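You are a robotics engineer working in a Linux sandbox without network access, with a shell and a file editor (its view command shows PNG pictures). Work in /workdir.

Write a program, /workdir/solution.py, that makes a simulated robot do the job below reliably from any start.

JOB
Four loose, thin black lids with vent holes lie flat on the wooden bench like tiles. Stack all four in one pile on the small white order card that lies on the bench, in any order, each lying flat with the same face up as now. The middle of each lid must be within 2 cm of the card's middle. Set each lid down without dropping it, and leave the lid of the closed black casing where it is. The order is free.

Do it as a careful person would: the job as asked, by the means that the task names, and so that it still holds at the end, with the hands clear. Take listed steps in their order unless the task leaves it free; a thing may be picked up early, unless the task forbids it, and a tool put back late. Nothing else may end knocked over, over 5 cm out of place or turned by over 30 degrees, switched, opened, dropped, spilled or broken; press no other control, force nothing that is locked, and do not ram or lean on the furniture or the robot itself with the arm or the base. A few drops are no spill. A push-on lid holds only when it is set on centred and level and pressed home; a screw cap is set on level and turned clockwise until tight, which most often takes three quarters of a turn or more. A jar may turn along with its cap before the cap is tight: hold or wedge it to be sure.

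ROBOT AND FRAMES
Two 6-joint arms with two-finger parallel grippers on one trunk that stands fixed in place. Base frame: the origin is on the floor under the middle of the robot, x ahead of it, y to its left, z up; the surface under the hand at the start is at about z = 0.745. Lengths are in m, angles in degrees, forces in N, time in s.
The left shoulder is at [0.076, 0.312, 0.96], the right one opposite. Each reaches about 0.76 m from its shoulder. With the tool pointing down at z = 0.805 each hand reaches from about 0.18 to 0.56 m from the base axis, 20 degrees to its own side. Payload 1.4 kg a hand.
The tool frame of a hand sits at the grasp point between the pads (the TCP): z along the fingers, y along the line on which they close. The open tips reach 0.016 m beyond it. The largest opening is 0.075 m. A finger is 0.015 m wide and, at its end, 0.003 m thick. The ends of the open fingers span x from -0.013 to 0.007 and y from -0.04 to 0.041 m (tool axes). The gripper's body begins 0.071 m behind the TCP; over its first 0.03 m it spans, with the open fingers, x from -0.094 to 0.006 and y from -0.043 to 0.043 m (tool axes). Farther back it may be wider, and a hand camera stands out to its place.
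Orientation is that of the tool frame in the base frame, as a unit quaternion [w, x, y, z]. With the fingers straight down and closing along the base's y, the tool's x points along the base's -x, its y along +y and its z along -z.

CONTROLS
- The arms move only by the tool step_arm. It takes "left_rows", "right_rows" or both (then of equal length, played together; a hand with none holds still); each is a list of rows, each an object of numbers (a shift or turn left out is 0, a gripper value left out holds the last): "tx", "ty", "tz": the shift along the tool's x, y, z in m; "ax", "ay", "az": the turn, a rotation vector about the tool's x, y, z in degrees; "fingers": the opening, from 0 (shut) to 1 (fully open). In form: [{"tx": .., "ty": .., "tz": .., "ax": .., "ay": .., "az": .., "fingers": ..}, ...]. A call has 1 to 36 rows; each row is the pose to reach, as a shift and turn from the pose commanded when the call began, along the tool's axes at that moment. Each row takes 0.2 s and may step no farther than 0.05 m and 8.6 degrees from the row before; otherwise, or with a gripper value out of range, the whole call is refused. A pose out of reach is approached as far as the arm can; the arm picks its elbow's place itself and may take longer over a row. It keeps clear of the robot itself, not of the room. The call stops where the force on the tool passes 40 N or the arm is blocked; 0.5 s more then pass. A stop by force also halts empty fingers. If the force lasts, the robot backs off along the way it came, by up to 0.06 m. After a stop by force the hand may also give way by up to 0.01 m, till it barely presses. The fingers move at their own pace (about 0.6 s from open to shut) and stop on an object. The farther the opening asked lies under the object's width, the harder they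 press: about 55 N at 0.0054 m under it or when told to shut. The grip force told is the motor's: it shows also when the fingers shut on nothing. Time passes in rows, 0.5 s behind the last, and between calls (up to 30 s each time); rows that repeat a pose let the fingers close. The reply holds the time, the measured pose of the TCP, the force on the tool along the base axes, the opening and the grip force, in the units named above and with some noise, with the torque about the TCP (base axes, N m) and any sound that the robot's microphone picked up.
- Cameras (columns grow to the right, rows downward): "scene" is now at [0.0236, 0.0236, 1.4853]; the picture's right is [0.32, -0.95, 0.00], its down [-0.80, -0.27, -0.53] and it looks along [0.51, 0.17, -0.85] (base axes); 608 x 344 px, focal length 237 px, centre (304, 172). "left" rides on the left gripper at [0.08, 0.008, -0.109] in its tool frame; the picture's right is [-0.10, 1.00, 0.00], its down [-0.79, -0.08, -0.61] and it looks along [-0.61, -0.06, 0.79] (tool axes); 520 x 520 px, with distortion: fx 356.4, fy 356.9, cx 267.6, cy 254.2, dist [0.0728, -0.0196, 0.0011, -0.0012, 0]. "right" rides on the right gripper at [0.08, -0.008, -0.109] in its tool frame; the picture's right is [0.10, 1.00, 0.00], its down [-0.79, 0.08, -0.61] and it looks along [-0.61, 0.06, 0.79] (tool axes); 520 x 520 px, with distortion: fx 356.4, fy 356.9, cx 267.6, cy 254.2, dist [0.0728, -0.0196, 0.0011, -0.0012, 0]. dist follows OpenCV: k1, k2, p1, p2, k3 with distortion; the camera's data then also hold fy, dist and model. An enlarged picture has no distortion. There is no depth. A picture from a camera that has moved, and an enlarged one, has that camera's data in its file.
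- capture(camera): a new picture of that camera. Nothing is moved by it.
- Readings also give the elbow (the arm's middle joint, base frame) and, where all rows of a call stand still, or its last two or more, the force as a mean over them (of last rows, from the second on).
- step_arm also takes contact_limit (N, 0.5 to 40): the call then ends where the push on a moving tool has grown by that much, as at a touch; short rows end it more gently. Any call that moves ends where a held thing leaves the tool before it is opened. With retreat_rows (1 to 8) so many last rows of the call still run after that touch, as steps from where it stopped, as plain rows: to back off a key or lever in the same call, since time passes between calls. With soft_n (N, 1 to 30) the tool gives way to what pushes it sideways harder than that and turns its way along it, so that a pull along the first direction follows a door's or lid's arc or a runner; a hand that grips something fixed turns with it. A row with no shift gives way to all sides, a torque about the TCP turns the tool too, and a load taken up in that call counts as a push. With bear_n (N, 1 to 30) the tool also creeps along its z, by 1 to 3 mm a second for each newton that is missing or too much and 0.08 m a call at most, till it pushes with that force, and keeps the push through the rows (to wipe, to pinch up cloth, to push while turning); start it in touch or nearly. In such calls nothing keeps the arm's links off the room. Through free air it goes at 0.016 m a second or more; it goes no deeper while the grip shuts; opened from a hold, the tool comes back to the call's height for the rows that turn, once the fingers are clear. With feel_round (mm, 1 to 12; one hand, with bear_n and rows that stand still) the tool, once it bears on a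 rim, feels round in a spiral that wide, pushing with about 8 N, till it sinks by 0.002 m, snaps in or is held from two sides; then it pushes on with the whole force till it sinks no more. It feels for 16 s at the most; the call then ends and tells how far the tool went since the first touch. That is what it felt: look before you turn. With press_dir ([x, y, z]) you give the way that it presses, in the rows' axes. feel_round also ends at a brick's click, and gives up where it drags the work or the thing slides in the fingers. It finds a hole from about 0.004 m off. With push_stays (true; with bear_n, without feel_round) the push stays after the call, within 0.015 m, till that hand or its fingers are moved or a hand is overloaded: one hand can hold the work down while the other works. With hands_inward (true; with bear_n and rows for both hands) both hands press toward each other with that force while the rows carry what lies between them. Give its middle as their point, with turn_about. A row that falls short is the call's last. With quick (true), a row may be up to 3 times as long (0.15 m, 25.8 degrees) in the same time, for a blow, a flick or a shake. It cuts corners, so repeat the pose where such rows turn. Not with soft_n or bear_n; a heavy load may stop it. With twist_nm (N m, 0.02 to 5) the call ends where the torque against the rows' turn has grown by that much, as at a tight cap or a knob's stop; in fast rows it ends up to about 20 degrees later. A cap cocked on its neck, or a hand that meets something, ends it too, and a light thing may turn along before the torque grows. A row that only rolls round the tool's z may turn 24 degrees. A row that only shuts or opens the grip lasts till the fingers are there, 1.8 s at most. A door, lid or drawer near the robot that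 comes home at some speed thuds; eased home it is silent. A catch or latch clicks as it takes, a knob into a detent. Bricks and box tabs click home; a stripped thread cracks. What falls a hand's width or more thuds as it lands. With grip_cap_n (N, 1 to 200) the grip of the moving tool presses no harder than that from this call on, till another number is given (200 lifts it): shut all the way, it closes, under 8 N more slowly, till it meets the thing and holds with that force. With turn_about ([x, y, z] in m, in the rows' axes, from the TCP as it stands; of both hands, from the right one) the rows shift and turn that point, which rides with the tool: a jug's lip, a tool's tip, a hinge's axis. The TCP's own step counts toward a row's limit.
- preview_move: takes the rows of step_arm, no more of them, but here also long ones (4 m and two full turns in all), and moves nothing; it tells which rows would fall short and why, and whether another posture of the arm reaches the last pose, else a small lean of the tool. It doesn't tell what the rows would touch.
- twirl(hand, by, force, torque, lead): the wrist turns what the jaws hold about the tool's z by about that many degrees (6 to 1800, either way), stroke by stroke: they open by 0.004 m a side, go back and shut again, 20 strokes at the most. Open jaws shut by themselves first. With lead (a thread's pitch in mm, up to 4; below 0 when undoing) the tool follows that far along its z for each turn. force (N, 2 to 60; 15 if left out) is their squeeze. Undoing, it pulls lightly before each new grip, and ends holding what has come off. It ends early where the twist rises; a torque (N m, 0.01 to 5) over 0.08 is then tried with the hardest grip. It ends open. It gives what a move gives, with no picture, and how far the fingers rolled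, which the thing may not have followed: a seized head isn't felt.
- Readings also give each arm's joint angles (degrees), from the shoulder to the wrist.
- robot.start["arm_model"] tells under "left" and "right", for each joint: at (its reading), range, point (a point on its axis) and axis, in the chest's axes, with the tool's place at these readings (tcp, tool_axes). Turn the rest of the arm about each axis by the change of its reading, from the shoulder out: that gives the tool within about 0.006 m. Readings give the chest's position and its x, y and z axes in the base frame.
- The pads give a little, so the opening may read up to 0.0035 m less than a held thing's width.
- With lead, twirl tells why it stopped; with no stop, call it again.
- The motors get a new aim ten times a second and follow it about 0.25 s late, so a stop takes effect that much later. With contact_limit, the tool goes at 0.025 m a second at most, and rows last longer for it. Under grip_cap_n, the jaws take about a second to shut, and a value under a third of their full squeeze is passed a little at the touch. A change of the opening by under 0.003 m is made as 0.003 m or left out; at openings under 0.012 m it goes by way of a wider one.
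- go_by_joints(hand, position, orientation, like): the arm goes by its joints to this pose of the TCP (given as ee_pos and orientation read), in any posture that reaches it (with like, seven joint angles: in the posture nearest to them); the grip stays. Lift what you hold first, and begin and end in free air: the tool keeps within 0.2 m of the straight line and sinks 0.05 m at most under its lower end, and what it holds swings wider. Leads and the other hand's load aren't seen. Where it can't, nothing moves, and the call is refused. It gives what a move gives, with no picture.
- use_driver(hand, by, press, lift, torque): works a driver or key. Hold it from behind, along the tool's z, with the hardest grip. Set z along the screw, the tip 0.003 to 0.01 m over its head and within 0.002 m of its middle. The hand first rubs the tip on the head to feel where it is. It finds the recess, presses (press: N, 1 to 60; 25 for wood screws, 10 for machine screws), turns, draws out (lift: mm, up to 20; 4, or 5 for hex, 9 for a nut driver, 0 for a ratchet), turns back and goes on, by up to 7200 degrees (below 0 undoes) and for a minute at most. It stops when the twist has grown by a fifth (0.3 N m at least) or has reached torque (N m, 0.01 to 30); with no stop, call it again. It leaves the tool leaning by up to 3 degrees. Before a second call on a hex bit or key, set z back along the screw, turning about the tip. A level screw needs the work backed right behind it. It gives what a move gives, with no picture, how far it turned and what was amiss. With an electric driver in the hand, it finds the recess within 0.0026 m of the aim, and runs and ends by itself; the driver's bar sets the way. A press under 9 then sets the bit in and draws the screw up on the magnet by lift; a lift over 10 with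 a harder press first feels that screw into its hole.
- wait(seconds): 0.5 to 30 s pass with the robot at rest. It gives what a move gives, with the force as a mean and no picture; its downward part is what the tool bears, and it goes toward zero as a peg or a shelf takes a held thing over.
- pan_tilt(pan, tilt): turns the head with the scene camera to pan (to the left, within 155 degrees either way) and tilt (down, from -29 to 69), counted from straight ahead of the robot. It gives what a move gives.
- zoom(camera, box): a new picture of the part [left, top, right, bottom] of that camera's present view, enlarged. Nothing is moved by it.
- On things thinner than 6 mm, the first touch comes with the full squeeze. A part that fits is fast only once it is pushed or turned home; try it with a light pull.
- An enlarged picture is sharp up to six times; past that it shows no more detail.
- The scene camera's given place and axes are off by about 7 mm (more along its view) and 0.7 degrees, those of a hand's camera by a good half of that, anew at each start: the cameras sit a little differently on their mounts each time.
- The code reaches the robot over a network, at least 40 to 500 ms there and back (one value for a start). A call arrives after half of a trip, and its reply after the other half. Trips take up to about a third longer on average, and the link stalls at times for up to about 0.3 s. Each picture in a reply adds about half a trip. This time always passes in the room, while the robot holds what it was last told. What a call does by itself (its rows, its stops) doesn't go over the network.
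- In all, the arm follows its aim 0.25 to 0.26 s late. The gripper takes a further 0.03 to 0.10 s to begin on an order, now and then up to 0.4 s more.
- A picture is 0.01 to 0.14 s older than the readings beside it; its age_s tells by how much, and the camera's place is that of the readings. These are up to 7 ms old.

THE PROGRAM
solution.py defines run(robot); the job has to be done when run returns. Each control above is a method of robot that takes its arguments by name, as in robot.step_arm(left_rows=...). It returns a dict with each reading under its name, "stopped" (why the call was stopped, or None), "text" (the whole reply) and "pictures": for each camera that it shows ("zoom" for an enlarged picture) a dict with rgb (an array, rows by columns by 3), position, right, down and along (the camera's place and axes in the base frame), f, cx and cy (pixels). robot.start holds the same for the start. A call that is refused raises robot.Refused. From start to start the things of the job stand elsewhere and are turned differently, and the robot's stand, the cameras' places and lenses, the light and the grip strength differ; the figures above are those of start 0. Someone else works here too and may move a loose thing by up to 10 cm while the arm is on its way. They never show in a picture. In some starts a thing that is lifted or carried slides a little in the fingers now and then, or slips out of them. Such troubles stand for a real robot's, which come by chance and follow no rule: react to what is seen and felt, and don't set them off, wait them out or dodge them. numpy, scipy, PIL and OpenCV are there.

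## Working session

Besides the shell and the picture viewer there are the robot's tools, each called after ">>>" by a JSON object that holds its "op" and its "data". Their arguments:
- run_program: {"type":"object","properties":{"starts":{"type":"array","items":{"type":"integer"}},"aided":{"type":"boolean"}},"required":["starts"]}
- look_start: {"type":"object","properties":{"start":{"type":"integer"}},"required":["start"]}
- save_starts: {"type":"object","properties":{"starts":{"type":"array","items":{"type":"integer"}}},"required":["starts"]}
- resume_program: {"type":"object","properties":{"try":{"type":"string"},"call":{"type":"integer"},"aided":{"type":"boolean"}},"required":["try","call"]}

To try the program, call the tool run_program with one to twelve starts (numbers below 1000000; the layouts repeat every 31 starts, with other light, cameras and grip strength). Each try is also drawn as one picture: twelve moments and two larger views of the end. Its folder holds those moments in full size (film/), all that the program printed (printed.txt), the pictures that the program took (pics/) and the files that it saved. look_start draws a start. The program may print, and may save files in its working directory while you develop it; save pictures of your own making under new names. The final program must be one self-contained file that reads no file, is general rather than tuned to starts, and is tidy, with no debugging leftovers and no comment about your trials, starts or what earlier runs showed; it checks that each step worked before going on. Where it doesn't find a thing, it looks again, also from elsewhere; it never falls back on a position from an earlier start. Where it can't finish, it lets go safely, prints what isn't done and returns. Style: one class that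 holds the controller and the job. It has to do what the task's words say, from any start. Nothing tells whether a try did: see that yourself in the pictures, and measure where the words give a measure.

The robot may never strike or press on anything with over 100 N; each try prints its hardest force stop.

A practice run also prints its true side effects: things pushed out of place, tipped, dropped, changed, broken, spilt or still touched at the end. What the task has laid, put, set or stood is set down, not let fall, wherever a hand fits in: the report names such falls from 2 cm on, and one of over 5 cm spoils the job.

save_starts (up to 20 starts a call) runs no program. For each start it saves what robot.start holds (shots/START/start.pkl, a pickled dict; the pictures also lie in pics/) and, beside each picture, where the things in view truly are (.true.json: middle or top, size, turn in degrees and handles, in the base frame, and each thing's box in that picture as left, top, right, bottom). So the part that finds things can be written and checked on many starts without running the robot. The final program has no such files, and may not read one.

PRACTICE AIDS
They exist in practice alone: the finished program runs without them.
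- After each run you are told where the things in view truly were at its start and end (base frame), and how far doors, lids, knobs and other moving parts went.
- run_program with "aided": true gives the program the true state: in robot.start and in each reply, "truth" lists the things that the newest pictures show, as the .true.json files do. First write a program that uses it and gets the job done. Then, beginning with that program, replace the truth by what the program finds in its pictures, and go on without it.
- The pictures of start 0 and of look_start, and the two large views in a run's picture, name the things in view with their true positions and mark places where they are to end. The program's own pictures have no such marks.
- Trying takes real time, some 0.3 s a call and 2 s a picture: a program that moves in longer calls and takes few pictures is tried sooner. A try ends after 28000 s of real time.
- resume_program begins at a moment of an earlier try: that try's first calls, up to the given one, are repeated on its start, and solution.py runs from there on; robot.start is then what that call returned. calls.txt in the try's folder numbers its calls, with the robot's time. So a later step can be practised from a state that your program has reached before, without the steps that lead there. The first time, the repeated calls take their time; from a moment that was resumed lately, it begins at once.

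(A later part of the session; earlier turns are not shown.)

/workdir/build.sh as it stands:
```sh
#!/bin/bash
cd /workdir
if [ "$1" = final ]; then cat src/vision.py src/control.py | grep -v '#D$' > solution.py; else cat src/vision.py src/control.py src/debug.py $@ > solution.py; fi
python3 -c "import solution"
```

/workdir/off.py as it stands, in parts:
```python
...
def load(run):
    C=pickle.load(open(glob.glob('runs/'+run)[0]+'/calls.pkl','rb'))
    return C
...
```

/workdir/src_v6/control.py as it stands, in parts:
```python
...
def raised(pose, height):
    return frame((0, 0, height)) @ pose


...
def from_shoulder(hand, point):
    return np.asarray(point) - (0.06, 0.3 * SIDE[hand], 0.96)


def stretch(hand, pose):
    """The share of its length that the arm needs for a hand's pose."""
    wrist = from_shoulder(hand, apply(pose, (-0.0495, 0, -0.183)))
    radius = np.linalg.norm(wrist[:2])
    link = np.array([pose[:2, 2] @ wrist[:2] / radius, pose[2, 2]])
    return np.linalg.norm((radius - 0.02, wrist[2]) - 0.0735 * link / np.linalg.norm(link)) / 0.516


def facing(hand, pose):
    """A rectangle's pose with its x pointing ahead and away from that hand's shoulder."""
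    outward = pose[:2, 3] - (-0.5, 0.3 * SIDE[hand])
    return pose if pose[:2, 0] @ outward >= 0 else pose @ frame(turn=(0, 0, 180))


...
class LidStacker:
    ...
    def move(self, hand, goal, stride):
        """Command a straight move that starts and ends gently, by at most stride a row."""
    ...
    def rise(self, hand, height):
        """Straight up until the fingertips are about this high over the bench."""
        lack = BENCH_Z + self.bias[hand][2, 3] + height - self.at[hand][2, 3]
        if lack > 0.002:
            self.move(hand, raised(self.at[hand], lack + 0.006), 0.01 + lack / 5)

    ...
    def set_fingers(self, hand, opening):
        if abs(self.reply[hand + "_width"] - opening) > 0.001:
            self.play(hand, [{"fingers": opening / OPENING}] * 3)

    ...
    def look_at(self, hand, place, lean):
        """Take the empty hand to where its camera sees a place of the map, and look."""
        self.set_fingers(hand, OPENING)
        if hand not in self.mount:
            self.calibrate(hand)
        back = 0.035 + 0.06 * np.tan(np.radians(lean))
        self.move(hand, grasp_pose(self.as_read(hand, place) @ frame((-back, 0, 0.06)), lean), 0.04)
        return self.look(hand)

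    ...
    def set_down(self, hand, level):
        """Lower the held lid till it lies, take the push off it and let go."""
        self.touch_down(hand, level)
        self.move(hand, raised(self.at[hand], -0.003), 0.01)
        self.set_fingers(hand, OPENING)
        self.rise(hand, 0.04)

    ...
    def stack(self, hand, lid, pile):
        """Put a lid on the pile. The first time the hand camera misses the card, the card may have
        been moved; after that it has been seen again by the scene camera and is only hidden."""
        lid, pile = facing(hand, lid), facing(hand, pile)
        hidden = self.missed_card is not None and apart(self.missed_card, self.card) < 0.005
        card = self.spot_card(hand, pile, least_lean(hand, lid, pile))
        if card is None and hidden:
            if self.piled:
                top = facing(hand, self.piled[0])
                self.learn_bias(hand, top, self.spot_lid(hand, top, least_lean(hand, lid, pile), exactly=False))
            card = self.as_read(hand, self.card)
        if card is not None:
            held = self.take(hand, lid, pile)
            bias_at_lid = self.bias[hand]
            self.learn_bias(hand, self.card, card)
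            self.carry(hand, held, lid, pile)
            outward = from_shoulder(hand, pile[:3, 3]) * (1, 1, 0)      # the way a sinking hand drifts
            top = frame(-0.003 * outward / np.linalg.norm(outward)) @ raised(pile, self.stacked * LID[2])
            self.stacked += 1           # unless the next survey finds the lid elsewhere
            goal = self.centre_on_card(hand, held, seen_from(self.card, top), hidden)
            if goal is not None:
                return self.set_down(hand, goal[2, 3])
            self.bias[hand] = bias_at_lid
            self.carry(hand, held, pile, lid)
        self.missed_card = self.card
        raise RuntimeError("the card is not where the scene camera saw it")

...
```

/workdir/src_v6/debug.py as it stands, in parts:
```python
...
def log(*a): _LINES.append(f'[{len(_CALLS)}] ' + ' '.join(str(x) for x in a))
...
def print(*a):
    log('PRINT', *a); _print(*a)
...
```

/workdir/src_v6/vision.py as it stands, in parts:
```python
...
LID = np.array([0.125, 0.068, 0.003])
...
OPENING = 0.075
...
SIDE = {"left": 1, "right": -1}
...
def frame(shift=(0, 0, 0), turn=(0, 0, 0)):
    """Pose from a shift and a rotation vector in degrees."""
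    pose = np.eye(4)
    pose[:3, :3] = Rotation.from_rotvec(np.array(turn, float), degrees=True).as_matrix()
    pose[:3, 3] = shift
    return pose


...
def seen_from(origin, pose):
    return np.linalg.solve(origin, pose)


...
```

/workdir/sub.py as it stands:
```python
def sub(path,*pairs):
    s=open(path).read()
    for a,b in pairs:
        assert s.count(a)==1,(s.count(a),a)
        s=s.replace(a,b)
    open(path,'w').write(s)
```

```bash
cd /workdir && cat > solution.py <<'E'
import numpy as np
from scipy.spatial.transform import Rotation
def run(robot):
    h='left' if robot.start['left_ee_pos'][2]<.9 else 'right'
    w,*q=robot.start[h+'_orientation'];R=Rotation.from_quat([*q,w]).as_matrix();p0=np.array(robot.start[h+'_ee_pos'])
    o=(p0-(.06,.3 if h=='left' else -.3,0))*(1,1,0);o/=np.linalg.norm(o);t=np.cross((0,0,1),o)
    print(h,robot.start[h+'_width'],p0)
    for k in range(9):
        d=R.T@(np.array([0,0,.003])+o*(.0012 if k<3 else 0))
        r=robot.step_arm(**{h+'_rows':[dict(tx=float(d[0]),ty=float(d[1]),tz=float(d[2]))]})
        e=(np.array(r[h+'_ee_pos'])-p0)*1e3
        print(np.round([e@o,e@t,e[2]],1))
E
sed -n '36,44p;74,82p;200,209p;237,246p' runs/024_start194/calls.txt | tr '\n' ';'
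```

```text
36 43.7 s step_arm;37 44.7 s step_arm;38 46.0 s step_arm;39 47.4 s step_arm;40 49.2 s step_arm;41 50.2 s step_arm;42 51.8 s step_arm;43 56.9 s step_arm;44 57.0 s zoom;74 97.6 s step_arm;75 98.6 s step_arm;76 99.8 s step_arm;77 101.2 s step_arm;78 102.9 s step_arm;79 103.9 s step_arm;80 105.5 s step_arm;81 110.5 s step_arm;82 110.7 s zoom;200 300.1 s step_arm;201 301.1 s step_arm;202 302.2 s step_arm;203 303.4 s step_arm;204 304.6 s step_arm;205 306.2 s step_arm;206 307.2 s step_arm;207 309.0 s step_arm;208 314.0 s step_arm;209 314.1 s zoom;237 348.3 s step_arm;238 349.3 s step_arm;239 350.3 s step_arm;240 351.5 s step_arm;241 352.9 s step_arm;242 354.6 s step_arm;243 355.6 s step_arm;244 357.2 s step_arm;245 362.2 s step_arm;246 362.4 s zoom;
```

>>> {"op": "resume_program", "data": {"try": "024_start194", "call": 132}}

```text
start 194: the program ran to its end; ended at 185 s after 9 calls; force stops 0; side effects: none; picture: runs/030_start194/film.png
truly, at the start (base frame, m): vented lid middle [0.413, 0.224, 0.747], turned -91.0 degrees; job card middle [0.467, -0.006, 0.745], turned -102.0 degrees; vented lid middle [0.389, 0.155, 0.747], turned -91.0 degrees; vented lid middle [0.388, -0.195, 0.747], turned -91.0 degrees; vented lid middle [0.376, -0.414, 0.747], turned -91.0 degrees; rough large casing middle [0.695, -0.347, 0.785], turned 92.0 degrees
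truly, at the end (base frame, m): vented lid middle [0.413, 0.224, 0.747], turned -91.0 degrees; job card middle [0.467, -0.006, 0.745], turned -102.0 degrees; vented lid middle [0.463, -0.005, 0.754], turned -90.0 degrees; vented lid middle [0.463, -0.007, 0.747], turned -91.0 degrees; vented lid middle [0.464, -0.007, 0.75], turned -90.0 degrees; small casing middle [0.702, 0.023, 0.768], turned -100.0 degrees; small casing middle [0.694, 0.123, 0.768], turned -87.0 degrees; prepared casing middle [0.698, 0.278, 0.768], turned 2.0 degrees; rough large casing middle [0.695, -0.347, 0.785], turned 92.0 degrees; vented lid middle [0.864, 0.13, 0.792], turned -3.0 degrees; finished small casing middle [0.864, 0.13, 0.768], turned -3.0 degrees; rubber stamp middle [0.842, -0.205, 0.784], turned -91.0 degrees
left 0.075 [ 4.647e-01 -2.000e-04  7.677e-01]
[ 0.6 -0.   1.9]
[1.4 0.  4.1]
[4.4 0.1 9.8]
[ 3.  -0.   9.9]
[ 2.5  0.1 11.8]
[ 2.  -0.  13.3]
[ 0.4 -1.1 14.3]
[ 1.1 -0.2 16.6]
[-0.4  0.3 17.3]
```

```bash
cd /workdir && python3 - <<'E'
from sub import sub
sub('src/control.py',
('''def stretch(hand, pose):''','''def outward(hand, pose, distance):
    """A pose shifted level, away from that hand's shoulder."""
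    way = from_shoulder(hand, pose[:3, 3]) * (1, 1, 0)
    return frame(distance * way / np.linalg.norm(way)) @ pose


def stretch(hand, pose):'''),
('''    outward = pose[:2, 3] - (-0.5, 0.3 * SIDE[hand])
    return pose if pose[:2, 0] @ outward >= 0''','''    ahead = pose[:2, 3] - (-0.5, 0.3 * SIDE[hand])
    return pose if pose[:2, 0] @ ahead >= 0'''),
('''            outward = from_shoulder(hand, pile[:3, 3]) * (1, 1, 0)      # the way a sinking hand drifts
            top = frame(-0.003 * outward / np.linalg.norm(outward)) @ raised(pile, self.stacked * LID[2])
''','''            top = outward(hand, raised(pile, self.stacked * LID[2]), -DRIFT)
'''),
('''take the push off it and let go."""''','''take the push off it, let go and leave it gently."""'''),
('''        self.set_fingers(hand, OPENING)
        self.rise(hand, 0.04)
''','''        self.set_fingers(hand, OPENING)
        was = self.at[hand]  #D
        self.move(hand, outward(hand, raised(self.at[hand], 0.014), DRIFT), 0.005)
        log('LIFT', hand, np.round(1e3 * np.array([(self.at[hand] - was)[:3, 3] @ (outward(hand, was, 1) - was)[:3, 3], seen_from(was, self.at[hand])[1, 3], (self.at[hand] - was)[2, 3]]), 1))  #D
        self.rise(hand, 0.04)
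'''))
for f in ('src/vision.py','src/control.py'):
    s=open(f).read()
    if '\nPINCH = ' in s:
        s=s.replace('\nPINCH = ','\nDRIFT = 0.003            # the joints\' friction shifts a sinking hand outward and a rising one inward\nPINCH = ');open(f,'w').write(s)
E
bash build.sh; grep -n "outward" solution.py | cut -c1-140
```

```text
42:MAX_LEAN = 34            # the fingers point outward by up to this to reach far things
45:DRIFT = 0.003            # the joints' friction shifts a sinking hand outward and a rising one inward
214:    """Points along a flat box's silhouette and their outward directions, in its frame."""
238:    points, their outward directions and the edge's pixels."""
446:def outward(hand, pose, distance):
849:        self.move(hand, outward(hand, raised(self.at[hand], 0.014), DRIFT), 0.005)
850:        log('LIFT', hand, np.round(1e3 * np.array([(self.at[hand] - was)[:3, 3] @ (outward(hand, was, 1) - was)[:3, 3], seen_from(was, s
874:            top = outward(hand, raised(pile, self.stacked * LID[2]), -DRIFT)
```

>>> {"op": "run_program", "data": {"starts": [194,196,198,200,202,204,205]}}

```text
start 194: the program ran to its end; ended at 245 s after 180 calls; force stops 0; side effects: none; picture: runs/031_start194/film.png
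truly, at the start (base frame, m): vented lid middle [0.413, 0.224, 0.747], turned -91.0 degrees; job card middle [0.467, -0.006, 0.745], turned -102.0 degrees; vented lid middle [0.389, 0.155, 0.747], turned -91.0 degrees; vented lid middle [0.388, -0.195, 0.747], turned -91.0 degrees; vented lid middle [0.376, -0.414, 0.747], turned -91.0 degrees; rough large casing middle [0.695, -0.347, 0.785], turned 92.0 degrees
truly, at the end (base frame, m): vented lid middle [0.463, -0.006, 0.757], turned -90.0 degrees; job card middle [0.467, -0.006, 0.745], turned -102.0 degrees; vented lid middle [0.464, -0.007, 0.754], turned -90.0 degrees; vented lid middle [0.463, -0.007, 0.747], turned -91.0 degrees; vented lid middle [0.464, -0.006, 0.75], turned -90.0 degrees
truly, parts that move: parts scale tare button slides from 0 (shut) to 2 (open) mm: -0 at the start, -0 to -0 on the way, -0 at the end; top tool cabinet drawer slides from 0 (shut) to 335 (open) mm: 0 at the start, 0 to 0 on the way, 0 at the end; press power switch turns from -12 (shut) to 12 (open) degrees: -12 at the start, -12 to -12 on the way, -12 at the end
All four lids are stacked on the card.

start 196: the program ran to its end; ended at 253 s after 157 calls; force stops 0; side effects: none; picture: runs/031_start196/film.png
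truly, at the start (base frame, m): vented lid middle [0.582, 0.211, 0.747], turned -91.0 degrees; job card middle [0.435, 0.022, 0.745], turned 170.0 degrees; vented lid middle [0.511, 0.109, 0.747], turned -91.0 degrees; vented lid middle [0.431, -0.187, 0.747], turned -91.0 degrees; vented lid middle [0.456, -0.35, 0.747], turned -91.0 degrees; prepared casing middle [0.723, 0.449, 0.768], turned -3.0 degrees
truly, at the end (base frame, m): vented lid middle [0.436, 0.021, 0.754], turned -135.0 degrees; job card middle [0.435, 0.022, 0.745], turned 170.0 degrees; vented lid middle [0.438, 0.019, 0.747], turned -135.0 degrees; vented lid middle [0.433, 0.024, 0.75], turned -135.0 degrees; vented lid middle [0.432, 0.024, 0.757], turned -135.0 degrees
truly, parts that move: parts scale tare button slides from 0 (shut) to 2 (open) mm: -0 at the start, -0 to -0 on the way, -0 at the end; top tool cabinet drawer slides from 0 (shut) to 335 (open) mm: 0 at the start, 0 to 0 on the way, 0 at the end; press power switch turns from -12 (shut) to 12 (open) degrees: -12 at the start, -12 to -12 on the way, -12 at the end
All four lids are stacked on the card.

start 198: the program ran to its end; ended at 257 s after 165 calls; force stops 0; side effects: none; picture: runs/031_start198/film.png
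truly, at the start (base frame, m): vented lid middle [0.532, 0.323, 0.747], turned -90.0 degrees; job card middle [0.411, 0.022, 0.745], turned -5.0 degrees; vented lid middle [0.547, 0.106, 0.747], turned -90.0 degrees; vented lid middle [0.403, -0.166, 0.747], turned -90.0 degrees; vented lid middle [0.501, -0.411, 0.747], turned -90.0 degrees; small casing middle [0.706, 0.109, 0.768], turned -86.0 degrees
truly, at the end (base frame, m): vented lid middle [0.408, 0.022, 0.754], turned -60.0 degrees; job card middle [0.411, 0.022, 0.745], turned -5.0 degrees; vented lid middle [0.411, 0.018, 0.747], turned -61.0 degrees; vented lid middle [0.409, 0.02, 0.75], turned -60.0 degrees; vented lid middle [0.407, 0.019, 0.757], turned -60.0 degrees
truly, parts that move: parts scale tare button slides from 0 (shut) to 2 (open) mm: -0 at the start, -0 to -0 on the way, -0 at the end; top tool cabinet drawer slides from 0 (shut) to 335 (open) mm: 0 at the start, 0 to 0 on the way, 0 at the end; press power switch turns from -12 (shut) to 12 (open) degrees: -12 at the start, -12 to -12 on the way, -12 at the end; second tool cabinet drawer slides from 0 (shut) to 335 (open) mm: 0 at the start, 0 to 0 on the way, 0 at the end
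All four lids are stacked on the card.

start 200: the program ran to its end; ended at 224 s after 161 calls; force stops 0; side effects: none; picture: runs/031_start200/film.png
truly, at the start (base frame, m): vented lid middle [0.497, 0.176, 0.747], turned -96.0 degrees; job card middle [0.463, -0.068, 0.745], turned -125.0 degrees; vented lid middle [0.483, 0.049, 0.747], turned -96.0 degrees; vented lid middle [0.394, -0.187, 0.747], turned -96.0 degrees; vented lid middle [0.385, -0.42, 0.747], turned -96.0 degrees; rough large casing middle [0.673, -0.392, 0.785], turned 87.0 degrees
truly, at the end (base frame, m): vented lid middle [0.46, -0.067, 0.754], turned -90.0 degrees; job card middle [0.463, -0.068, 0.745], turned -125.0 degrees; vented lid middle [0.46, -0.067, 0.747], turned -90.0 degrees; vented lid middle [0.461, -0.067, 0.75], turned -90.0 degrees; vented lid middle [0.46, -0.067, 0.757], turned -90.0 degrees
truly, parts that move: parts scale tare button slides from 0 (shut) to 2 (open) mm: -0 at the start, -0 to -0 on the way, -0 at the end; top tool cabinet drawer slides from 0 (shut) to 335 (open) mm: 0 at the start, 0 to 0 on the way, 0 at the end; press power switch turns from -12 (shut) to 12 (open) degrees: -12 at the start, -12 to -12 on the way, -12 at the end
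All four lids are stacked on the card.

start 202: the program ran to its end; ended at 227 s after 161 calls; force stops 0; side effects: none; picture: runs/031_start202/film.png
truly, at the start (base frame, m): vented lid middle [0.58, 0.319, 0.747], turned -85.0 degrees; job card middle [0.516, 0.08, 0.745], turned 5.0 degrees; vented lid middle [0.483, 0.166, 0.747], turned -85.0 degrees; vented lid middle [0.476, -0.141, 0.747], turned -85.0 degrees; vented lid middle [0.481, -0.277, 0.747], turned -85.0 degrees; parts scale tare button middle [0.574, 0.708, 0.764], slid to -0.0 (shut 0.0, open 0.002); prepared casing middle [0.681, 0.532, 0.768], turned 3.0 degrees; rough large casing middle [0.767, -0.239, 0.785], turned 98.0 degrees
truly, at the end (base frame, m): vented lid middle [0.513, 0.079, 0.754], turned -43.0 degrees; job card middle [0.516, 0.08, 0.745], turned 5.0 degrees; vented lid middle [0.513, 0.079, 0.747], turned -45.0 degrees; vented lid middle [0.52, 0.078, 0.75], turned -43.0 degrees; vented lid middle [0.516, 0.081, 0.757], turned -44.0 degrees
truly, parts that move: parts scale tare button slides from 0 (shut) to 2 (open) mm: -0 at the start, -0 to -0 on the way, -0 at the end; top tool cabinet drawer slides from 0 (shut) to 335 (open) mm: 0 at the start, 0 to 0 on the way, 0 at the end; press power switch turns from -12 (shut) to 12 (open) degrees: -12 at the start, -12 to -12 on the way, -12 at the end
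All four lids are stacked on the card.

start 204: the program ran to its end; ended at 249 s after 188 calls; force stops 0; side effects: none; picture: runs/031_start204/film.png
truly, at the start (base frame, m): vented lid middle [0.515, 0.223, 0.747], turned -90.0 degrees; job card middle [0.466, 0.019, 0.745], turned 135.0 degrees; vented lid middle [0.462, 0.145, 0.747], turned -90.0 degrees; vented lid middle [0.494, -0.165, 0.747], turned -90.0 degrees; vented lid middle [0.474, -0.27, 0.747], turned -90.0 degrees; prepared casing middle [0.71, 0.449, 0.768], turned -2.0 degrees; top tool cabinet drawer middle [0.521, 0.505, 0.525], slid to 0.0 (shut 0.0, open 0.335); parts scale middle [0.706, 0.689, 0.754], turned -90.0 degrees
truly, at the end (base frame, m): vented lid middle [0.463, 0.019, 0.757], turned -74.0 degrees; job card middle [0.466, 0.019, 0.745], turned 135.0 degrees; vented lid middle [0.464, 0.02, 0.754], turned -74.0 degrees; vented lid middle [0.467, 0.018, 0.747], turned -75.0 degrees; vented lid middle [0.466, 0.019, 0.75], turned -74.0 degrees
truly, parts that move: top tool cabinet drawer slides from 0 (shut) to 335 (open) mm: 0 at the start, 0 to 0 on the way, 0 at the end; parts scale tare button slides from 0 (shut) to 2 (open) mm: -0 at the start, -0 to -0 on the way, -0 at the end; press power switch turns from -12 (shut) to 12 (open) degrees: -12 at the start, -12 to -12 on the way, -12 at the end
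All four lids are stacked on the card.

start 205: the program ran to its end; ended at 222 s after 160 calls; force stops 0; side effects: none; picture: runs/031_start205/film.png
truly, at the start (base frame, m): vented lid middle [0.511, 0.335, 0.747], turned -87.0 degrees; job card middle [0.388, 0.119, 0.745], turned 106.0 degrees; vented lid middle [0.426, 0.247, 0.747], turned -87.0 degrees; vented lid middle [0.502, -0.012, 0.747], turned -87.0 degrees; vented lid middle [0.458, -0.156, 0.747], turned -87.0 degrees; prepared casing middle [0.655, 0.532, 0.768], turned 1.0 degrees
truly, at the end (base frame, m): vented lid middle [0.39, 0.118, 0.754], turned -73.0 degrees; job card middle [0.388, 0.119, 0.745], turned 106.0 degrees; vented lid middle [0.387, 0.117, 0.747], turned -73.0 degrees; vented lid middle [0.385, 0.12, 0.75], turned -73.0 degrees; vented lid middle [0.388, 0.121, 0.757], turned -73.0 degrees
truly, parts that move: top tool cabinet drawer slides from 0 (shut) to 335 (open) mm: 0 at the start, 0 to 0 on the way, 0 at the end; press power switch turns from -12 (shut) to 12 (open) degrees: -12 at the start, -12 to -12 on the way, -12 at the end
All four lids are stacked on the card.
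```

```bash
cd /workdir && for r in runs/031_*; do echo -n "$r "; grep LIFT $r/log.txt | cut -d' ' -f3- | tr '\n' ' '; echo; done
```

```text
runs/031_start194 right [ 1.9  0.7 12.4] right [ 3.   1.6 13.6] left [ 1.5 -1.3 11.3] left [ 2.7 -1.6 13.6] 
runs/031_start196 left [-0.  -0.3  9. ] right [-0.3 -0.3  9.5] left [-0.4 -0.5  6.9] right [ 0.8  0.8 10.6] 
runs/031_start198 left [-1.6  1.   6.1] right [ 1.  -0.9 11. ] left [ 0.6 -0.8  6.9] right [ 1.7 -0.2 11.8] 
runs/031_start200 left [ 2.9 -1.7 14.2] right [ 1.3  1.1 11.4] left [ 2.2 -1.6 11.5] right [ 2.5  2.  12.7] 
runs/031_start202 left [ 1.5 -1.3 11.6] right [-0.7 -0.4  5.2] left [ 1.8 -1.4 11.9] right [ 1.6 -0.7  8.8] 
runs/031_start204 right [ 4.9  1.9 17.3] right [ 2.1  0.6 12.5] left [ 3.6 -3.  15.5] left [ 1.7 -1.7 11.8] 
runs/031_start205 left [-2.5  1.3  7.3] right [ 3.   3.4 16. ] left [-1.1  0.1  7.5] right [ 4.9  3.6 17.4] 
```

```bash
cd /workdir && cp -r src src_v7 && bash build.sh final && python3 -m py_compile solution.py && awk 'length>115' solution.py; grep -nE "#D|[^.]log\(|open\(|TEST|truth|was =" solution.py; wc solution.py; grep -n "^class \|^def run\|^import\|^from" solution.py; grep -n "def set_down" -A9 solution.py; md5sum solution.py
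```

```text
 1015  6260 50068 solution.py
11:from types import SimpleNamespace
13:import cv2
14:import numpy as np
15:from scipy.optimize import least_squares
16:from scipy.spatial.transform import Rotation
527:class LidStacker:
1014:def run(robot):
831:    def set_down(self, hand, level):
832-        """Lower the held lid till it lies, take the push off it, let go and leave it gently."""
833-        self.touch_down(hand, level)
834-        self.move(hand, raised(self.at[hand], -0.003), 0.01)
835-        self.set_fingers(hand, OPENING)
836-        self.move(hand, outward(hand, raised(self.at[hand], 0.014), DRIFT), 0.005)
837-        self.rise(hand, 0.04)
838-
839-    def put_aside(self, hand, lid, spot):
840-        lid, spot = facing(hand, lid), facing(hand, spot)
8dc7e6acfbad5e97fad9efba86457828  solution.py
```

>>> {"op": "run_program", "data": {"starts": [20,21,22,23,24,25,26,27,28,29,30]}}

```text
start 20: the program ran to its end; ended at 220 s after 156 calls; force stops 0; side effects: none; picture: runs/032_start20/film.png
truly, at the start (base frame, m): vented lid middle [0.513, 0.223, 0.747], turned -97.0 degrees; job card middle [0.456, -0.062, 0.745], turned -57.0 degrees; vented lid middle [0.522, 0.085, 0.747], turned -97.0 degrees; vented lid middle [0.419, -0.252, 0.747], turned -97.0 degrees; vented lid middle [0.383, -0.431, 0.747], turned -97.0 degrees; rough large casing middle [0.637, -0.4, 0.785], turned 86.0 degrees
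truly, at the end (base frame, m): vented lid middle [0.451, -0.059, 0.754], turned -108.0 degrees; job card middle [0.456, -0.062, 0.745], turned -57.0 degrees; vented lid middle [0.452, -0.061, 0.747], turned -107.0 degrees; vented lid middle [0.452, -0.062, 0.75], turned -107.0 degrees; vented lid middle [0.449, -0.063, 0.757], turned -108.0 degrees
truly, parts that move: parts scale tare button slides from 0 (shut) to 2 (open) mm: -0 at the start, -0 to -0 on the way, -0 at the end; top tool cabinet drawer slides from 0 (shut) to 335 (open) mm: 0 at the start, 0 to 0 on the way, 0 at the end; press power switch turns from -12 (shut) to 12 (open) degrees: -12 at the start, -12 to -12 on the way, -12 at the end; second tool cabinet drawer slides from 0 (shut) to 335 (open) mm: 0 at the start, 0 to 0 on the way, 0 at the end
All four lids are stacked on the card.

start 21: the program ran to its end; ended at 212 s after 168 calls; force stops 0; side effects: none; picture: runs/032_start21/film.png
truly, at the start (base frame, m): vented lid middle [0.523, 0.263, 0.747], turned -89.0 degrees; job card middle [0.475, -0.008, 0.745], turned 1.0 degrees; vented lid middle [0.395, 0.067, 0.747], turned -89.0 degrees; vented lid middle [0.507, -0.202, 0.747], turned -89.0 degrees; vented lid middle [0.52, -0.428, 0.747], turned -89.0 degrees
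truly, at the end (base frame, m): vented lid middle [0.474, -0.006, 0.754], turned -135.0 degrees; job card middle [0.475, -0.008, 0.745], turned 1.0 degrees; vented lid middle [0.474, -0.006, 0.747], turned -134.0 degrees; vented lid middle [0.474, -0.007, 0.75], turned -135.0 degrees; vented lid middle [0.474, -0.006, 0.757], turned -135.0 degrees; parts scale tare button middle [0.577, 0.614, 0.764], slid to -0.0 (shut 0.0, open 0.002)
truly, parts that move: parts scale tare button slides from 0 (shut) to 2 (open) mm: -0 at the start, -0 to -0 on the way, -0 at the end; top tool cabinet drawer slides from 0 (shut) to 335 (open) mm: 0 at the start, 0 to 0 on the way, 0 at the end; press power switch turns from -12 (shut) to 12 (open) degrees: -12 at the start, -12 to -12 on the way, -12 at the end; second tool cabinet drawer slides from 0 (shut) to 335 (open) mm: 0 at the start, 0 to 0 on the way, 0 at the end
All four lids are stacked on the card.

start 22: the program ran to its end; ended at 274 s after 156 calls; force stops 0; side effects: none; picture: runs/032_start22/film.png
truly, at the start (base frame, m): vented lid middle [0.471, 0.289, 0.747], turned -89.0 degrees; job card middle [0.385, 0.016, 0.745], turned 155.0 degrees; vented lid middle [0.41, 0.114, 0.747], turned -89.0 degrees; vented lid middle [0.365, -0.162, 0.747], turned -89.0 degrees; vented lid middle [0.365, -0.31, 0.747], turned -89.0 degrees; small casing middle [0.639, 0.138, 0.768], turned -85.0 degrees; small casing middle [0.65, 0.038, 0.768], turned -98.0 degrees; prepared casing middle [0.637, 0.293, 0.768], turned 4.0 degrees; rough large casing middle [0.656, -0.332, 0.785], turned 94.0 degrees
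truly, at the end (base frame, m): vented lid middle [0.382, 0.017, 0.754], turned -78.0 degrees; job card middle [0.385, 0.016, 0.745], turned 155.0 degrees; vented lid middle [0.381, 0.019, 0.747], turned -78.0 degrees; vented lid middle [0.385, 0.017, 0.75], turned -78.0 degrees; vented lid middle [0.383, 0.014, 0.757], turned -78.0 degrees; parts scale tare button middle [0.537, 0.627, 0.764], slid to -0.0 (shut 0.0, open 0.002)
truly, parts that move: parts scale tare button slides from 0 (shut) to 2 (open) mm: -0 at the start, -0 to -0 on the way, -0 at the end; top tool cabinet drawer slides from 0 (shut) to 335 (open) mm: 0 at the start, 0 to 0 on the way, 0 at the end; press power switch turns from -12 (shut) to 12 (open) degrees: -12 at the start, -12 to -12 on the way, -12 at the end; second tool cabinet drawer slides from 0 (shut) to 335 (open) mm: 0 at the start, 0 to 0 on the way, 0 at the end
All four lids are stacked on the card.

start 23: the program ran to its end; ended at 270 s after 218 calls; force stops 0; side effects: none; picture: runs/032_start23/film.png
truly, at the start (base frame, m): vented lid middle [0.467, 0.247, 0.747], turned -86.0 degrees; job card middle [0.463, 0.024, 0.745], turned 6.0 degrees; vented lid middle [0.526, 0.12, 0.747], turned -86.0 degrees; vented lid middle [0.419, -0.162, 0.747], turned -86.0 degrees; vented lid middle [0.417, -0.308, 0.747], turned -86.0 degrees; prepared casing middle [0.673, 0.458, 0.768], turned 2.0 degrees; parts scale middle [0.653, 0.697, 0.754], turned -86.0 degrees; rough large casing middle [0.737, -0.315, 0.785], turned 97.0 degrees; top tool cabinet drawer middle [0.481, 0.501, 0.525], slid to 0.0 (shut 0.0, open 0.335); prepared casing middle [0.687, 0.309, 0.768], turned 7.0 degrees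; small casing middle [0.713, 0.055, 0.768], turned -95.0 degrees
truly, at the end (base frame, m): vented lid middle [0.459, 0.025, 0.754], turned -129.0 degrees; job card middle [0.463, 0.024, 0.745], turned 6.0 degrees; vented lid middle [0.464, 0.024, 0.747], turned -129.0 degrees; vented lid middle [0.459, 0.025, 0.75], turned -129.0 degrees; vented lid middle [0.461, 0.025, 0.757], turned -130.0 degrees; parts scale tare button middle [0.571, 0.637, 0.764], slid to -0.0 (shut 0.0, open 0.002)
truly, parts that move: top tool cabinet drawer slides from 0 (shut) to 335 (open) mm: 0 at the start, 0 to 0 on the way, 0 at the end; parts scale tare button slides from 0 (shut) to 2 (open) mm: -0 at the start, -0 to -0 on the way, -0 at the end; press power switch turns from -12 (shut) to 12 (open) degrees: -12 at the start, -12 to -12 on the way, -12 at the end
Trouble: a lid is not where the hand camera saw it.
All four lids are stacked on the card.

start 24: the program ran to its end; ended at 213 s after 161 calls; force stops 0; side effects: none; picture: runs/032_start24/film.png
truly, at the start (base frame, m): vented lid middle [0.534, 0.239, 0.747], turned -96.0 degrees; job card middle [0.413, -0.001, 0.745], turned 57.0 degrees; vented lid middle [0.392, 0.134, 0.747], turned -96.0 degrees; vented lid middle [0.461, -0.157, 0.747], turned -96.0 degrees; vented lid middle [0.346, -0.398, 0.747], turned -96.0 degrees; parts scale tare button middle [0.611, 0.598, 0.764], slid to -0.0 (shut 0.0, open 0.002); prepared casing middle [0.683, 0.405, 0.768], turned -8.0 degrees; parts scale middle [0.702, 0.645, 0.754], turned -96.0 degrees; top tool cabinet drawer middle [0.501, 0.479, 0.525], slid to 0.0 (shut 0.0, open 0.335); prepared casing middle [0.673,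 0.256, 0.768], turned -3.0 degrees; rough large casing middle [0.622, -0.368, 0.785], turned 87.0 degrees
truly, at the end (base frame, m): vented lid middle [0.413, -0.001, 0.754], turned -90.0 degrees; job card middle [0.413, -0.001, 0.745], turned 57.0 degrees; vented lid middle [0.413, 0.0, 0.747], turned -90.0 degrees; vented lid middle [0.41, -0.001, 0.75], turned -90.0 degrees; vented lid middle [0.411, 0.001, 0.757], turned -89.0 degrees; sanding block middle [0.573, -0.543, 0.76], turned -11.0 degrees
truly, parts that move: parts scale tare button slides from 0 (shut) to 2 (open) mm: -0 at the start, -0 to -0 on the way, -0 at the end; top tool cabinet drawer slides from 0 (shut) to 335 (open) mm: 0 at the start, 0 to 0 on the way, 0 at the end; press power switch turns from -12 (shut) to 12 (open) degrees: -12 at the start, -12 to -12 on the way, -12 at the end
All four lids are stacked on the card.

start 25: the program ran to its end; ended at 219 s after 159 calls; force stops 0; side effects: none; picture: runs/032_start25/film.png
truly, at the start (base frame, m): vented lid middle [0.511, 0.284, 0.747], turned -97.0 degrees; job card middle [0.422, 0.007, 0.745], turned 155.0 degrees; vented lid middle [0.555, 0.179, 0.747], turned -97.0 degrees; vented lid middle [0.404, -0.252, 0.747], turned -97.0 degrees; vented lid middle [0.407, -0.36, 0.747], turned -97.0 degrees
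truly, at the end (base frame, m): vented lid middle [0.423, 0.003, 0.754], turned -79.0 degrees; job card middle [0.422, 0.007, 0.745], turned 155.0 degrees; vented lid middle [0.423, 0.003, 0.747], turned -79.0 degrees; vented lid middle [0.422, 0.006, 0.75], turned -79.0 degrees; vented lid middle [0.419, 0.005, 0.757], turned -79.0 degrees
truly, parts that move: parts scale tare button slides from 0 (shut) to 2 (open) mm: -0 at the start, -0 to -0 on the way, -0 at the end; top tool cabinet drawer slides from 0 (shut) to 335 (open) mm: 0 at the start, 0 to 0 on the way, 0 at the end; press power switch turns from -12 (shut) to 12 (open) degrees: -12 at the start, -12 to -12 on the way, -12 at the end; second tool cabinet drawer slides from 0 (shut) to 335 (open) mm: 0 at the start, 0 to 0 on the way, 0 at the end
All four lids are stacked on the card.

start 26: the program ran to its end; ended at 240 s after 163 calls; force stops 0; side effects: none; picture: runs/032_start26/film.png
truly, at the start (base frame, m): vented lid middle [0.434, 0.386, 0.747], turned -83.0 degrees; job card middle [0.352, 0.058, 0.745], turned -118.0 degrees; vented lid middle [0.489, 0.147, 0.747], turned -83.0 degrees; vented lid middle [0.382, -0.245, 0.747], turned -83.0 degrees; vented lid middle [0.416, -0.337, 0.747], turned -83.0 degrees; small casing middle [0.627, 0.202, 0.768], turned -79.0 degrees; small casing middle [0.648, 0.104, 0.768], turned -92.0 degrees; prepared casing middle [0.608, 0.356, 0.768], turned 10.0 degrees
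truly, at the end (base frame, m): vented lid middle [0.35, 0.053, 0.754], turned -90.0 degrees; job card middle [0.352, 0.058, 0.745], turned -118.0 degrees; vented lid middle [0.353, 0.056, 0.747], turned -90.0 degrees; vented lid middle [0.35, 0.053, 0.75], turned -90.0 degrees; vented lid middle [0.35, 0.055, 0.757], turned -90.0 degrees; prepared casing middle [0.585, 0.505, 0.768], turned 5.0 degrees
truly, parts that move: top tool cabinet drawer slides from 0 (shut) to 335 (open) mm: 0 at the start, 0 to 0 on the way, 0 at the end; press power switch turns from -12 (shut) to 12 (open) degrees: -12 at the start, -12 to -12 on the way, -12 at the end; second tool cabinet drawer slides from 0 (shut) to 335 (open) mm: 0 at the start, 0 to 0 on the way, 0 at the end
All four lids are stacked on the card.

start 27: the program ran to its end; ended at 273 s after 165 calls; force stops 0; side effects: none; picture: runs/032_start27/film.png
truly, at the start (base frame, m): vented lid middle [0.457, 0.209, 0.747], turned -88.0 degrees; job card middle [0.488, 0.004, 0.745], turned -106.0 degrees; vented lid middle [0.545, 0.113, 0.747], turned -88.0 degrees; vented lid middle [0.428, -0.176, 0.747], turned -88.0 degrees; vented lid middle [0.428, -0.414, 0.747], turned -88.0 degrees; small casing middle [0.698, 0.13, 0.768], turned -84.0 degrees; small casing middle [0.711, 0.03, 0.768], turned -97.0 degrees
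truly, at the end (base frame, m): vented lid middle [0.485, 0.006, 0.754], turned -92.0 degrees; job card middle [0.488, 0.004, 0.745], turned -106.0 degrees; vented lid middle [0.485, 0.004, 0.747], turned -91.0 degrees; vented lid middle [0.485, 0.004, 0.75], turned -92.0 degrees; vented lid middle [0.486, 0.005, 0.757], turned -92.0 degrees; parts scale tare button middle [0.585, 0.616, 0.764], slid to -0.0 (shut 0.0, open 0.002)
truly, parts that move: parts scale tare button slides from 0 (shut) to 2 (open) mm: -0 at the start, -0 to -0 on the way, -0 at the end; top tool cabinet drawer slides from 0 (shut) to 335 (open) mm: 0 at the start, 0 to 0 on the way, 0 at the end; press power switch turns from -12 (shut) to 12 (open) degrees: -12 at the start, -12 to -12 on the way, -12 at the end
All four lids are stacked on the card.

start 28: the program ran to its end; ended at 228 s after 151 calls; force stops 0; side effects: none; picture: runs/032_start28/film.png
truly, at the start (base frame, m): vented lid middle [0.556, 0.294, 0.747], turned -87.0 degrees; job card middle [0.44, 0.068, 0.745], turned 98.0 degrees; vented lid middle [0.542, 0.181, 0.747], turned -87.0 degrees; vented lid middle [0.421, -0.139, 0.747], turned -87.0 degrees; vented lid middle [0.486, -0.259, 0.747], turned -87.0 degrees
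truly, at the end (base frame, m): vented lid middle [0.44, 0.068, 0.754], turned -82.0 degrees; job card middle [0.44, 0.068, 0.745], turned 98.0 degrees; vented lid middle [0.441, 0.066, 0.747], turned -81.0 degrees; vented lid middle [0.437, 0.071, 0.75], turned -82.0 degrees; vented lid middle [0.437, 0.067, 0.757], turned -81.0 degrees
truly, parts that move: parts scale tare button slides from 0 (shut) to 2 (open) mm: -0 at the start, -0 to -0 on the way, -0 at the end; top tool cabinet drawer slides from 0 (shut) to 335 (open) mm: 0 at the start, 0 to 0 on the way, 0 at the end; press power switch turns from -12 (shut) to 12 (open) degrees: -12 at the start, -12 to -12 on the way, -12 at the end
All four lids are stacked on the card.

start 29: the program ran to its end; ended at 283 s after 159 calls; force stops 0; side effects: none; picture: runs/032_start29/film.png
truly, at the start (base frame, m): vented lid middle [0.472, 0.362, 0.747], turned -88.0 degrees; job card middle [0.472, 0.064, 0.745], turned -88.0 degrees; vented lid middle [0.408, 0.188, 0.747], turned -88.0 degrees; vented lid middle [0.35, -0.08, 0.747], turned -88.0 degrees; vented lid middle [0.371, -0.317, 0.747], turned -88.0 degrees; small casing middle [0.641, 0.219, 0.768], turned -84.0 degrees; small casing middle [0.655, 0.119, 0.768], turned -97.0 degrees; prepared casing middle [0.635, 0.374, 0.768], turned 5.0 degrees; rough large casing middle [0.672, -0.251, 0.785], turned 95.0 degrees
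truly, at the end (base frame, m): vented lid middle [0.47, 0.062, 0.754], turned -69.0 degrees; job card middle [0.472, 0.063, 0.745], turned -88.0 degrees; vented lid middle [0.469, 0.062, 0.747], turned -69.0 degrees; vented lid middle [0.472, 0.061, 0.75], turned -69.0 degrees; vented lid middle [0.471, 0.063, 0.757], turned -69.0 degrees
truly, parts that move: top tool cabinet drawer slides from 0 (shut) to 335 (open) mm: 0 at the start, 0 to 0 on the way, 0 at the end; press power switch turns from -12 (shut) to 12 (open) degrees: -12 at the start, -12 to -12 on the way, -12 at the end; second tool cabinet drawer slides from 0 (shut) to 335 (open) mm: 0 at the start, 0 to 0 on the way, 0 at the end
All four lids are stacked on the card.

start 30: the program ran to its end; ended at 202 s after 151 calls; force stops 0; side effects: none; picture: runs/032_start30/film.png
truly, at the start (base frame, m): vented lid middle [0.484, 0.231, 0.747], turned -88.0 degrees; job card middle [0.362, 0.006, 0.745], turned -86.0 degrees; vented lid middle [0.49, 0.089, 0.747], turned -88.0 degrees; vented lid middle [0.477, -0.165, 0.747], turned -88.0 degrees; vented lid middle [0.443, -0.263, 0.747], turned -88.0 degrees; small casing middle [0.646, 0.136, 0.768], turned -84.0 degrees; small casing middle [0.66, 0.036, 0.768], turned -97.0 degrees; rough large casing middle [0.677, -0.334, 0.785], turned 95.0 degrees; prepared casing middle [0.639, 0.291, 0.768], turned 5.0 degrees
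truly, at the end (base frame, m): vented lid middle [0.36, 0.006, 0.754], turned -89.0 degrees; job card middle [0.362, 0.006, 0.745], turned -86.0 degrees; vented lid middle [0.361, 0.006, 0.747], turned -90.0 degrees; vented lid middle [0.359, 0.004, 0.75], turned -90.0 degrees; vented lid middle [0.359, 0.006, 0.757], turned -88.0 degrees; parts scale tare button middle [0.529, 0.621, 0.764], slid to -0.0 (shut 0.0, open 0.002)
truly, parts that move: parts scale tare button slides from 0 (shut) to 2 (open) mm: -0 at the start, -0 to -0 on the way, -0 at the end; top tool cabinet drawer slides from 0 (shut) to 335 (open) mm: 0 at the start, 0 to 0 on the way, 0 at the end; press power switch turns from -12 (shut) to 12 (open) degrees: -12 at the start, -12 to -12 on the way, -12 at the end
All four lids are stacked on the card.
```

```bash
cd /workdir && python3 t19.py 032_start23; grep -n "zoom\|pan_tilt" runs/032_start23/calls.txt; ls runs/032_start23/pics/*.png | xargs -n1 basename | tr '\n' ' '
```

```text
005_zoom.png (460 3 5) ['(524 100 2)', '(464 227 3)', '(417 -184 3)', '(416 -334 3)']
068_zoom.png (460 3 5) ['(464 227 3)', '(462 3 -38)', '(417 -184 3)', '(416 -334 3)']
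118_zoom.png (460 3 5) ['(464 227 3)', '(459 5 -39)', '(416 -334 3)']
177_zoom.png (460 3 5) ['(460 5 -39)', '(416 -334 3)']
210_zoom.png (460 3 5) ['(437 -335 3)', '(460 5 -39)']
252_zoom.png (460 3 5) ['(460 5 -38)']
3:3 6.8 s pan_tilt
4:4 6.9 s zoom
57:57 65.9 s zoom
98:98 119.6 s zoom
150:150 177.8 s zoom
180:180 216.4 s zoom
218:218 269.8 s zoom
000_left.png 000_right.png 000_scene.png 005_zoom.png 008_left.png 010_left.png 012_left.png 015_left.png 017_left.png 020_left.png 022_left.png 024_left.png 026_left.png 029_left.png 031_left.png 033_left.png 035_left.png 037_left.png 040_left.png 043_left.png 045_left.png 049_left.png 051_left.png 068_zoom.png 071_right.png 073_right.png 076_right.png 078_right.png 080_right.png 083_right.png 085_right.png 092_right.png 094_right.png 098_right.png 101_right.png 103_right.png 118_zoom.png 121_left.png 123_left.png 125_left.png 128_left.png 130_left.png 132_left.png 134_left.png 136_left.png 138_left.png 140_left.png 143_left.png 145_left.png 147_left.png 149_left.png 152_left.png 155_left.png 158_left.png 160_left.png 177_zoom.png 179_right.png 182_right.png 184_right.png 186_right.png 188_right.png 190_right.png 192_right.png 198_right.png 200_right.png 210_zoom.png 213_right.png 215_right.png 217_right.png 219_right.png 221_right.png 223_right.png 229_right.png 231_right.png 234_right.png 237_right.png 239_right.png 252_zoom.png 
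```

View /workdir/runs/032_start23/film.png

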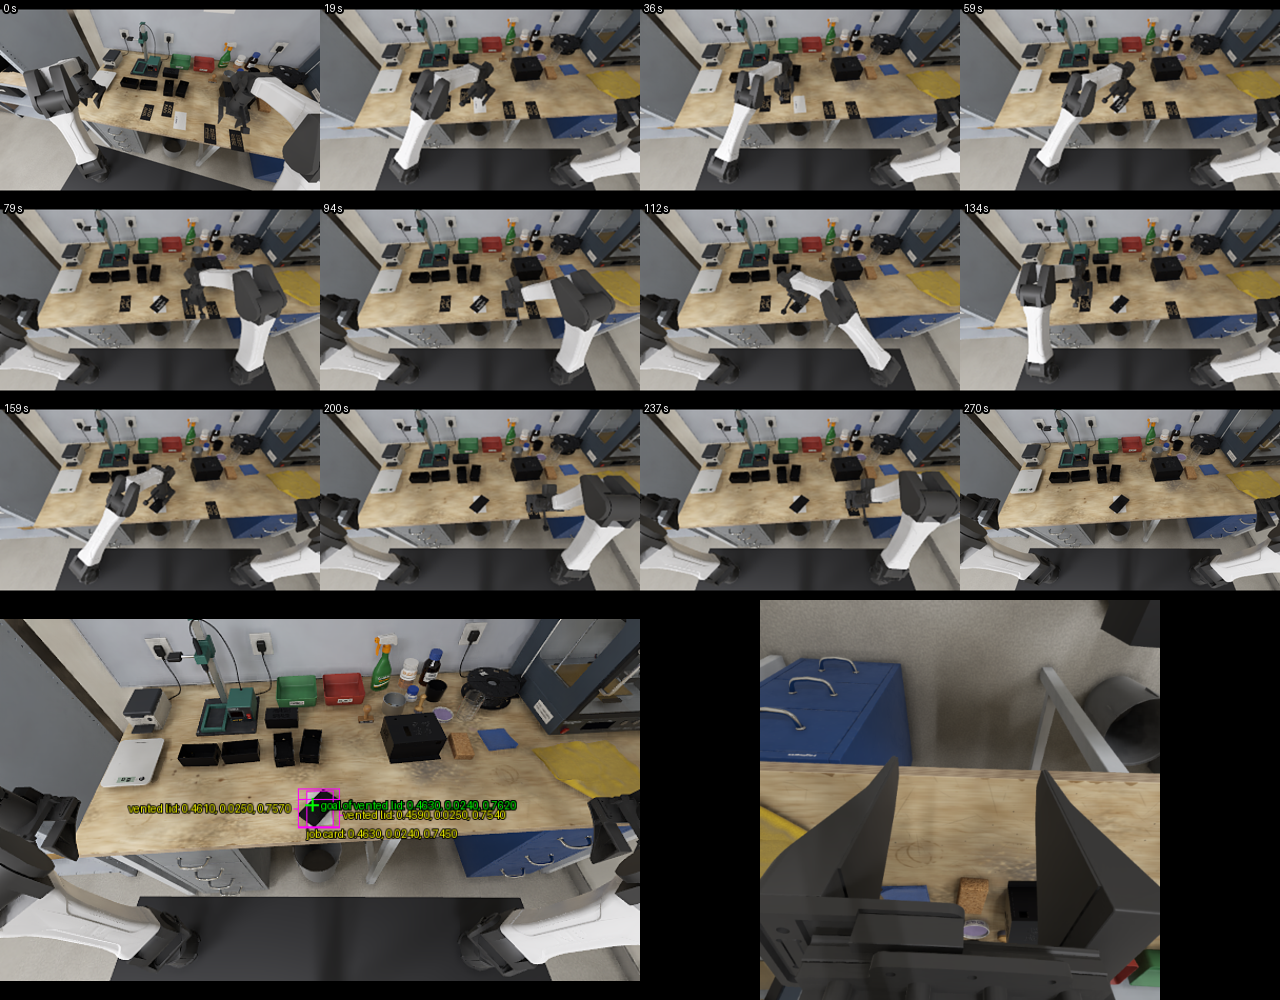

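```bash
cd /workdir && python3 - <<'E'
import cv2,numpy as np,json
ims=[]
for n in (192,198,200):
    f=f'runs/032_start23/pics/{n}_right.png';d=json.load(open(f[:-4]+'.json'));print(n,d['position'],d['along'])
    ims.append(cv2.imread(f))
cv2.imwrite('pics/a.png',np.hstack(ims))
E
md5sum solution.py runs/032_start23/solution.py
```

```text
192 [0.2882, -0.3259, 0.809] [0.9292, 0.117, -0.3506]
198 [0.289, -0.3256, 0.8076] [0.9302, 0.1116, -0.3498]
200 [0.2981, -0.3263, 0.801] [0.9464, 0.1093, -0.3039]
8dc7e6acfbad5e97fad9efba86457828  solution.py
8dc7e6acfbad5e97fad9efba86457828  runs/032_start23/solution.py
```

View /workdir/pics/a.png

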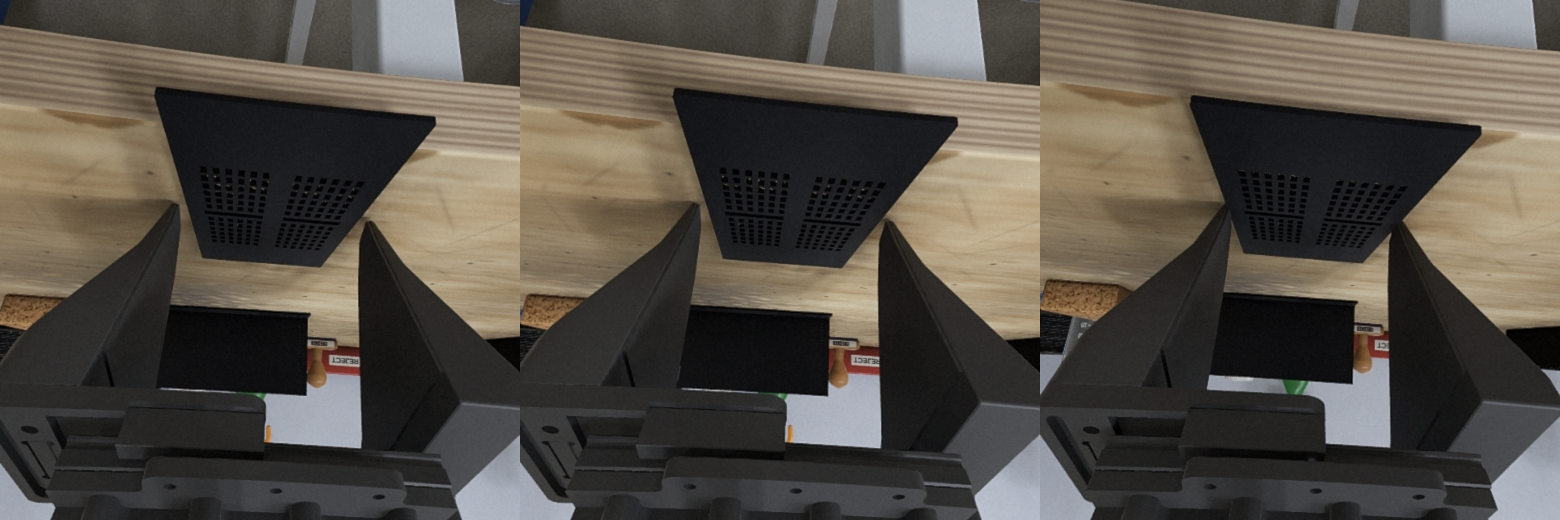

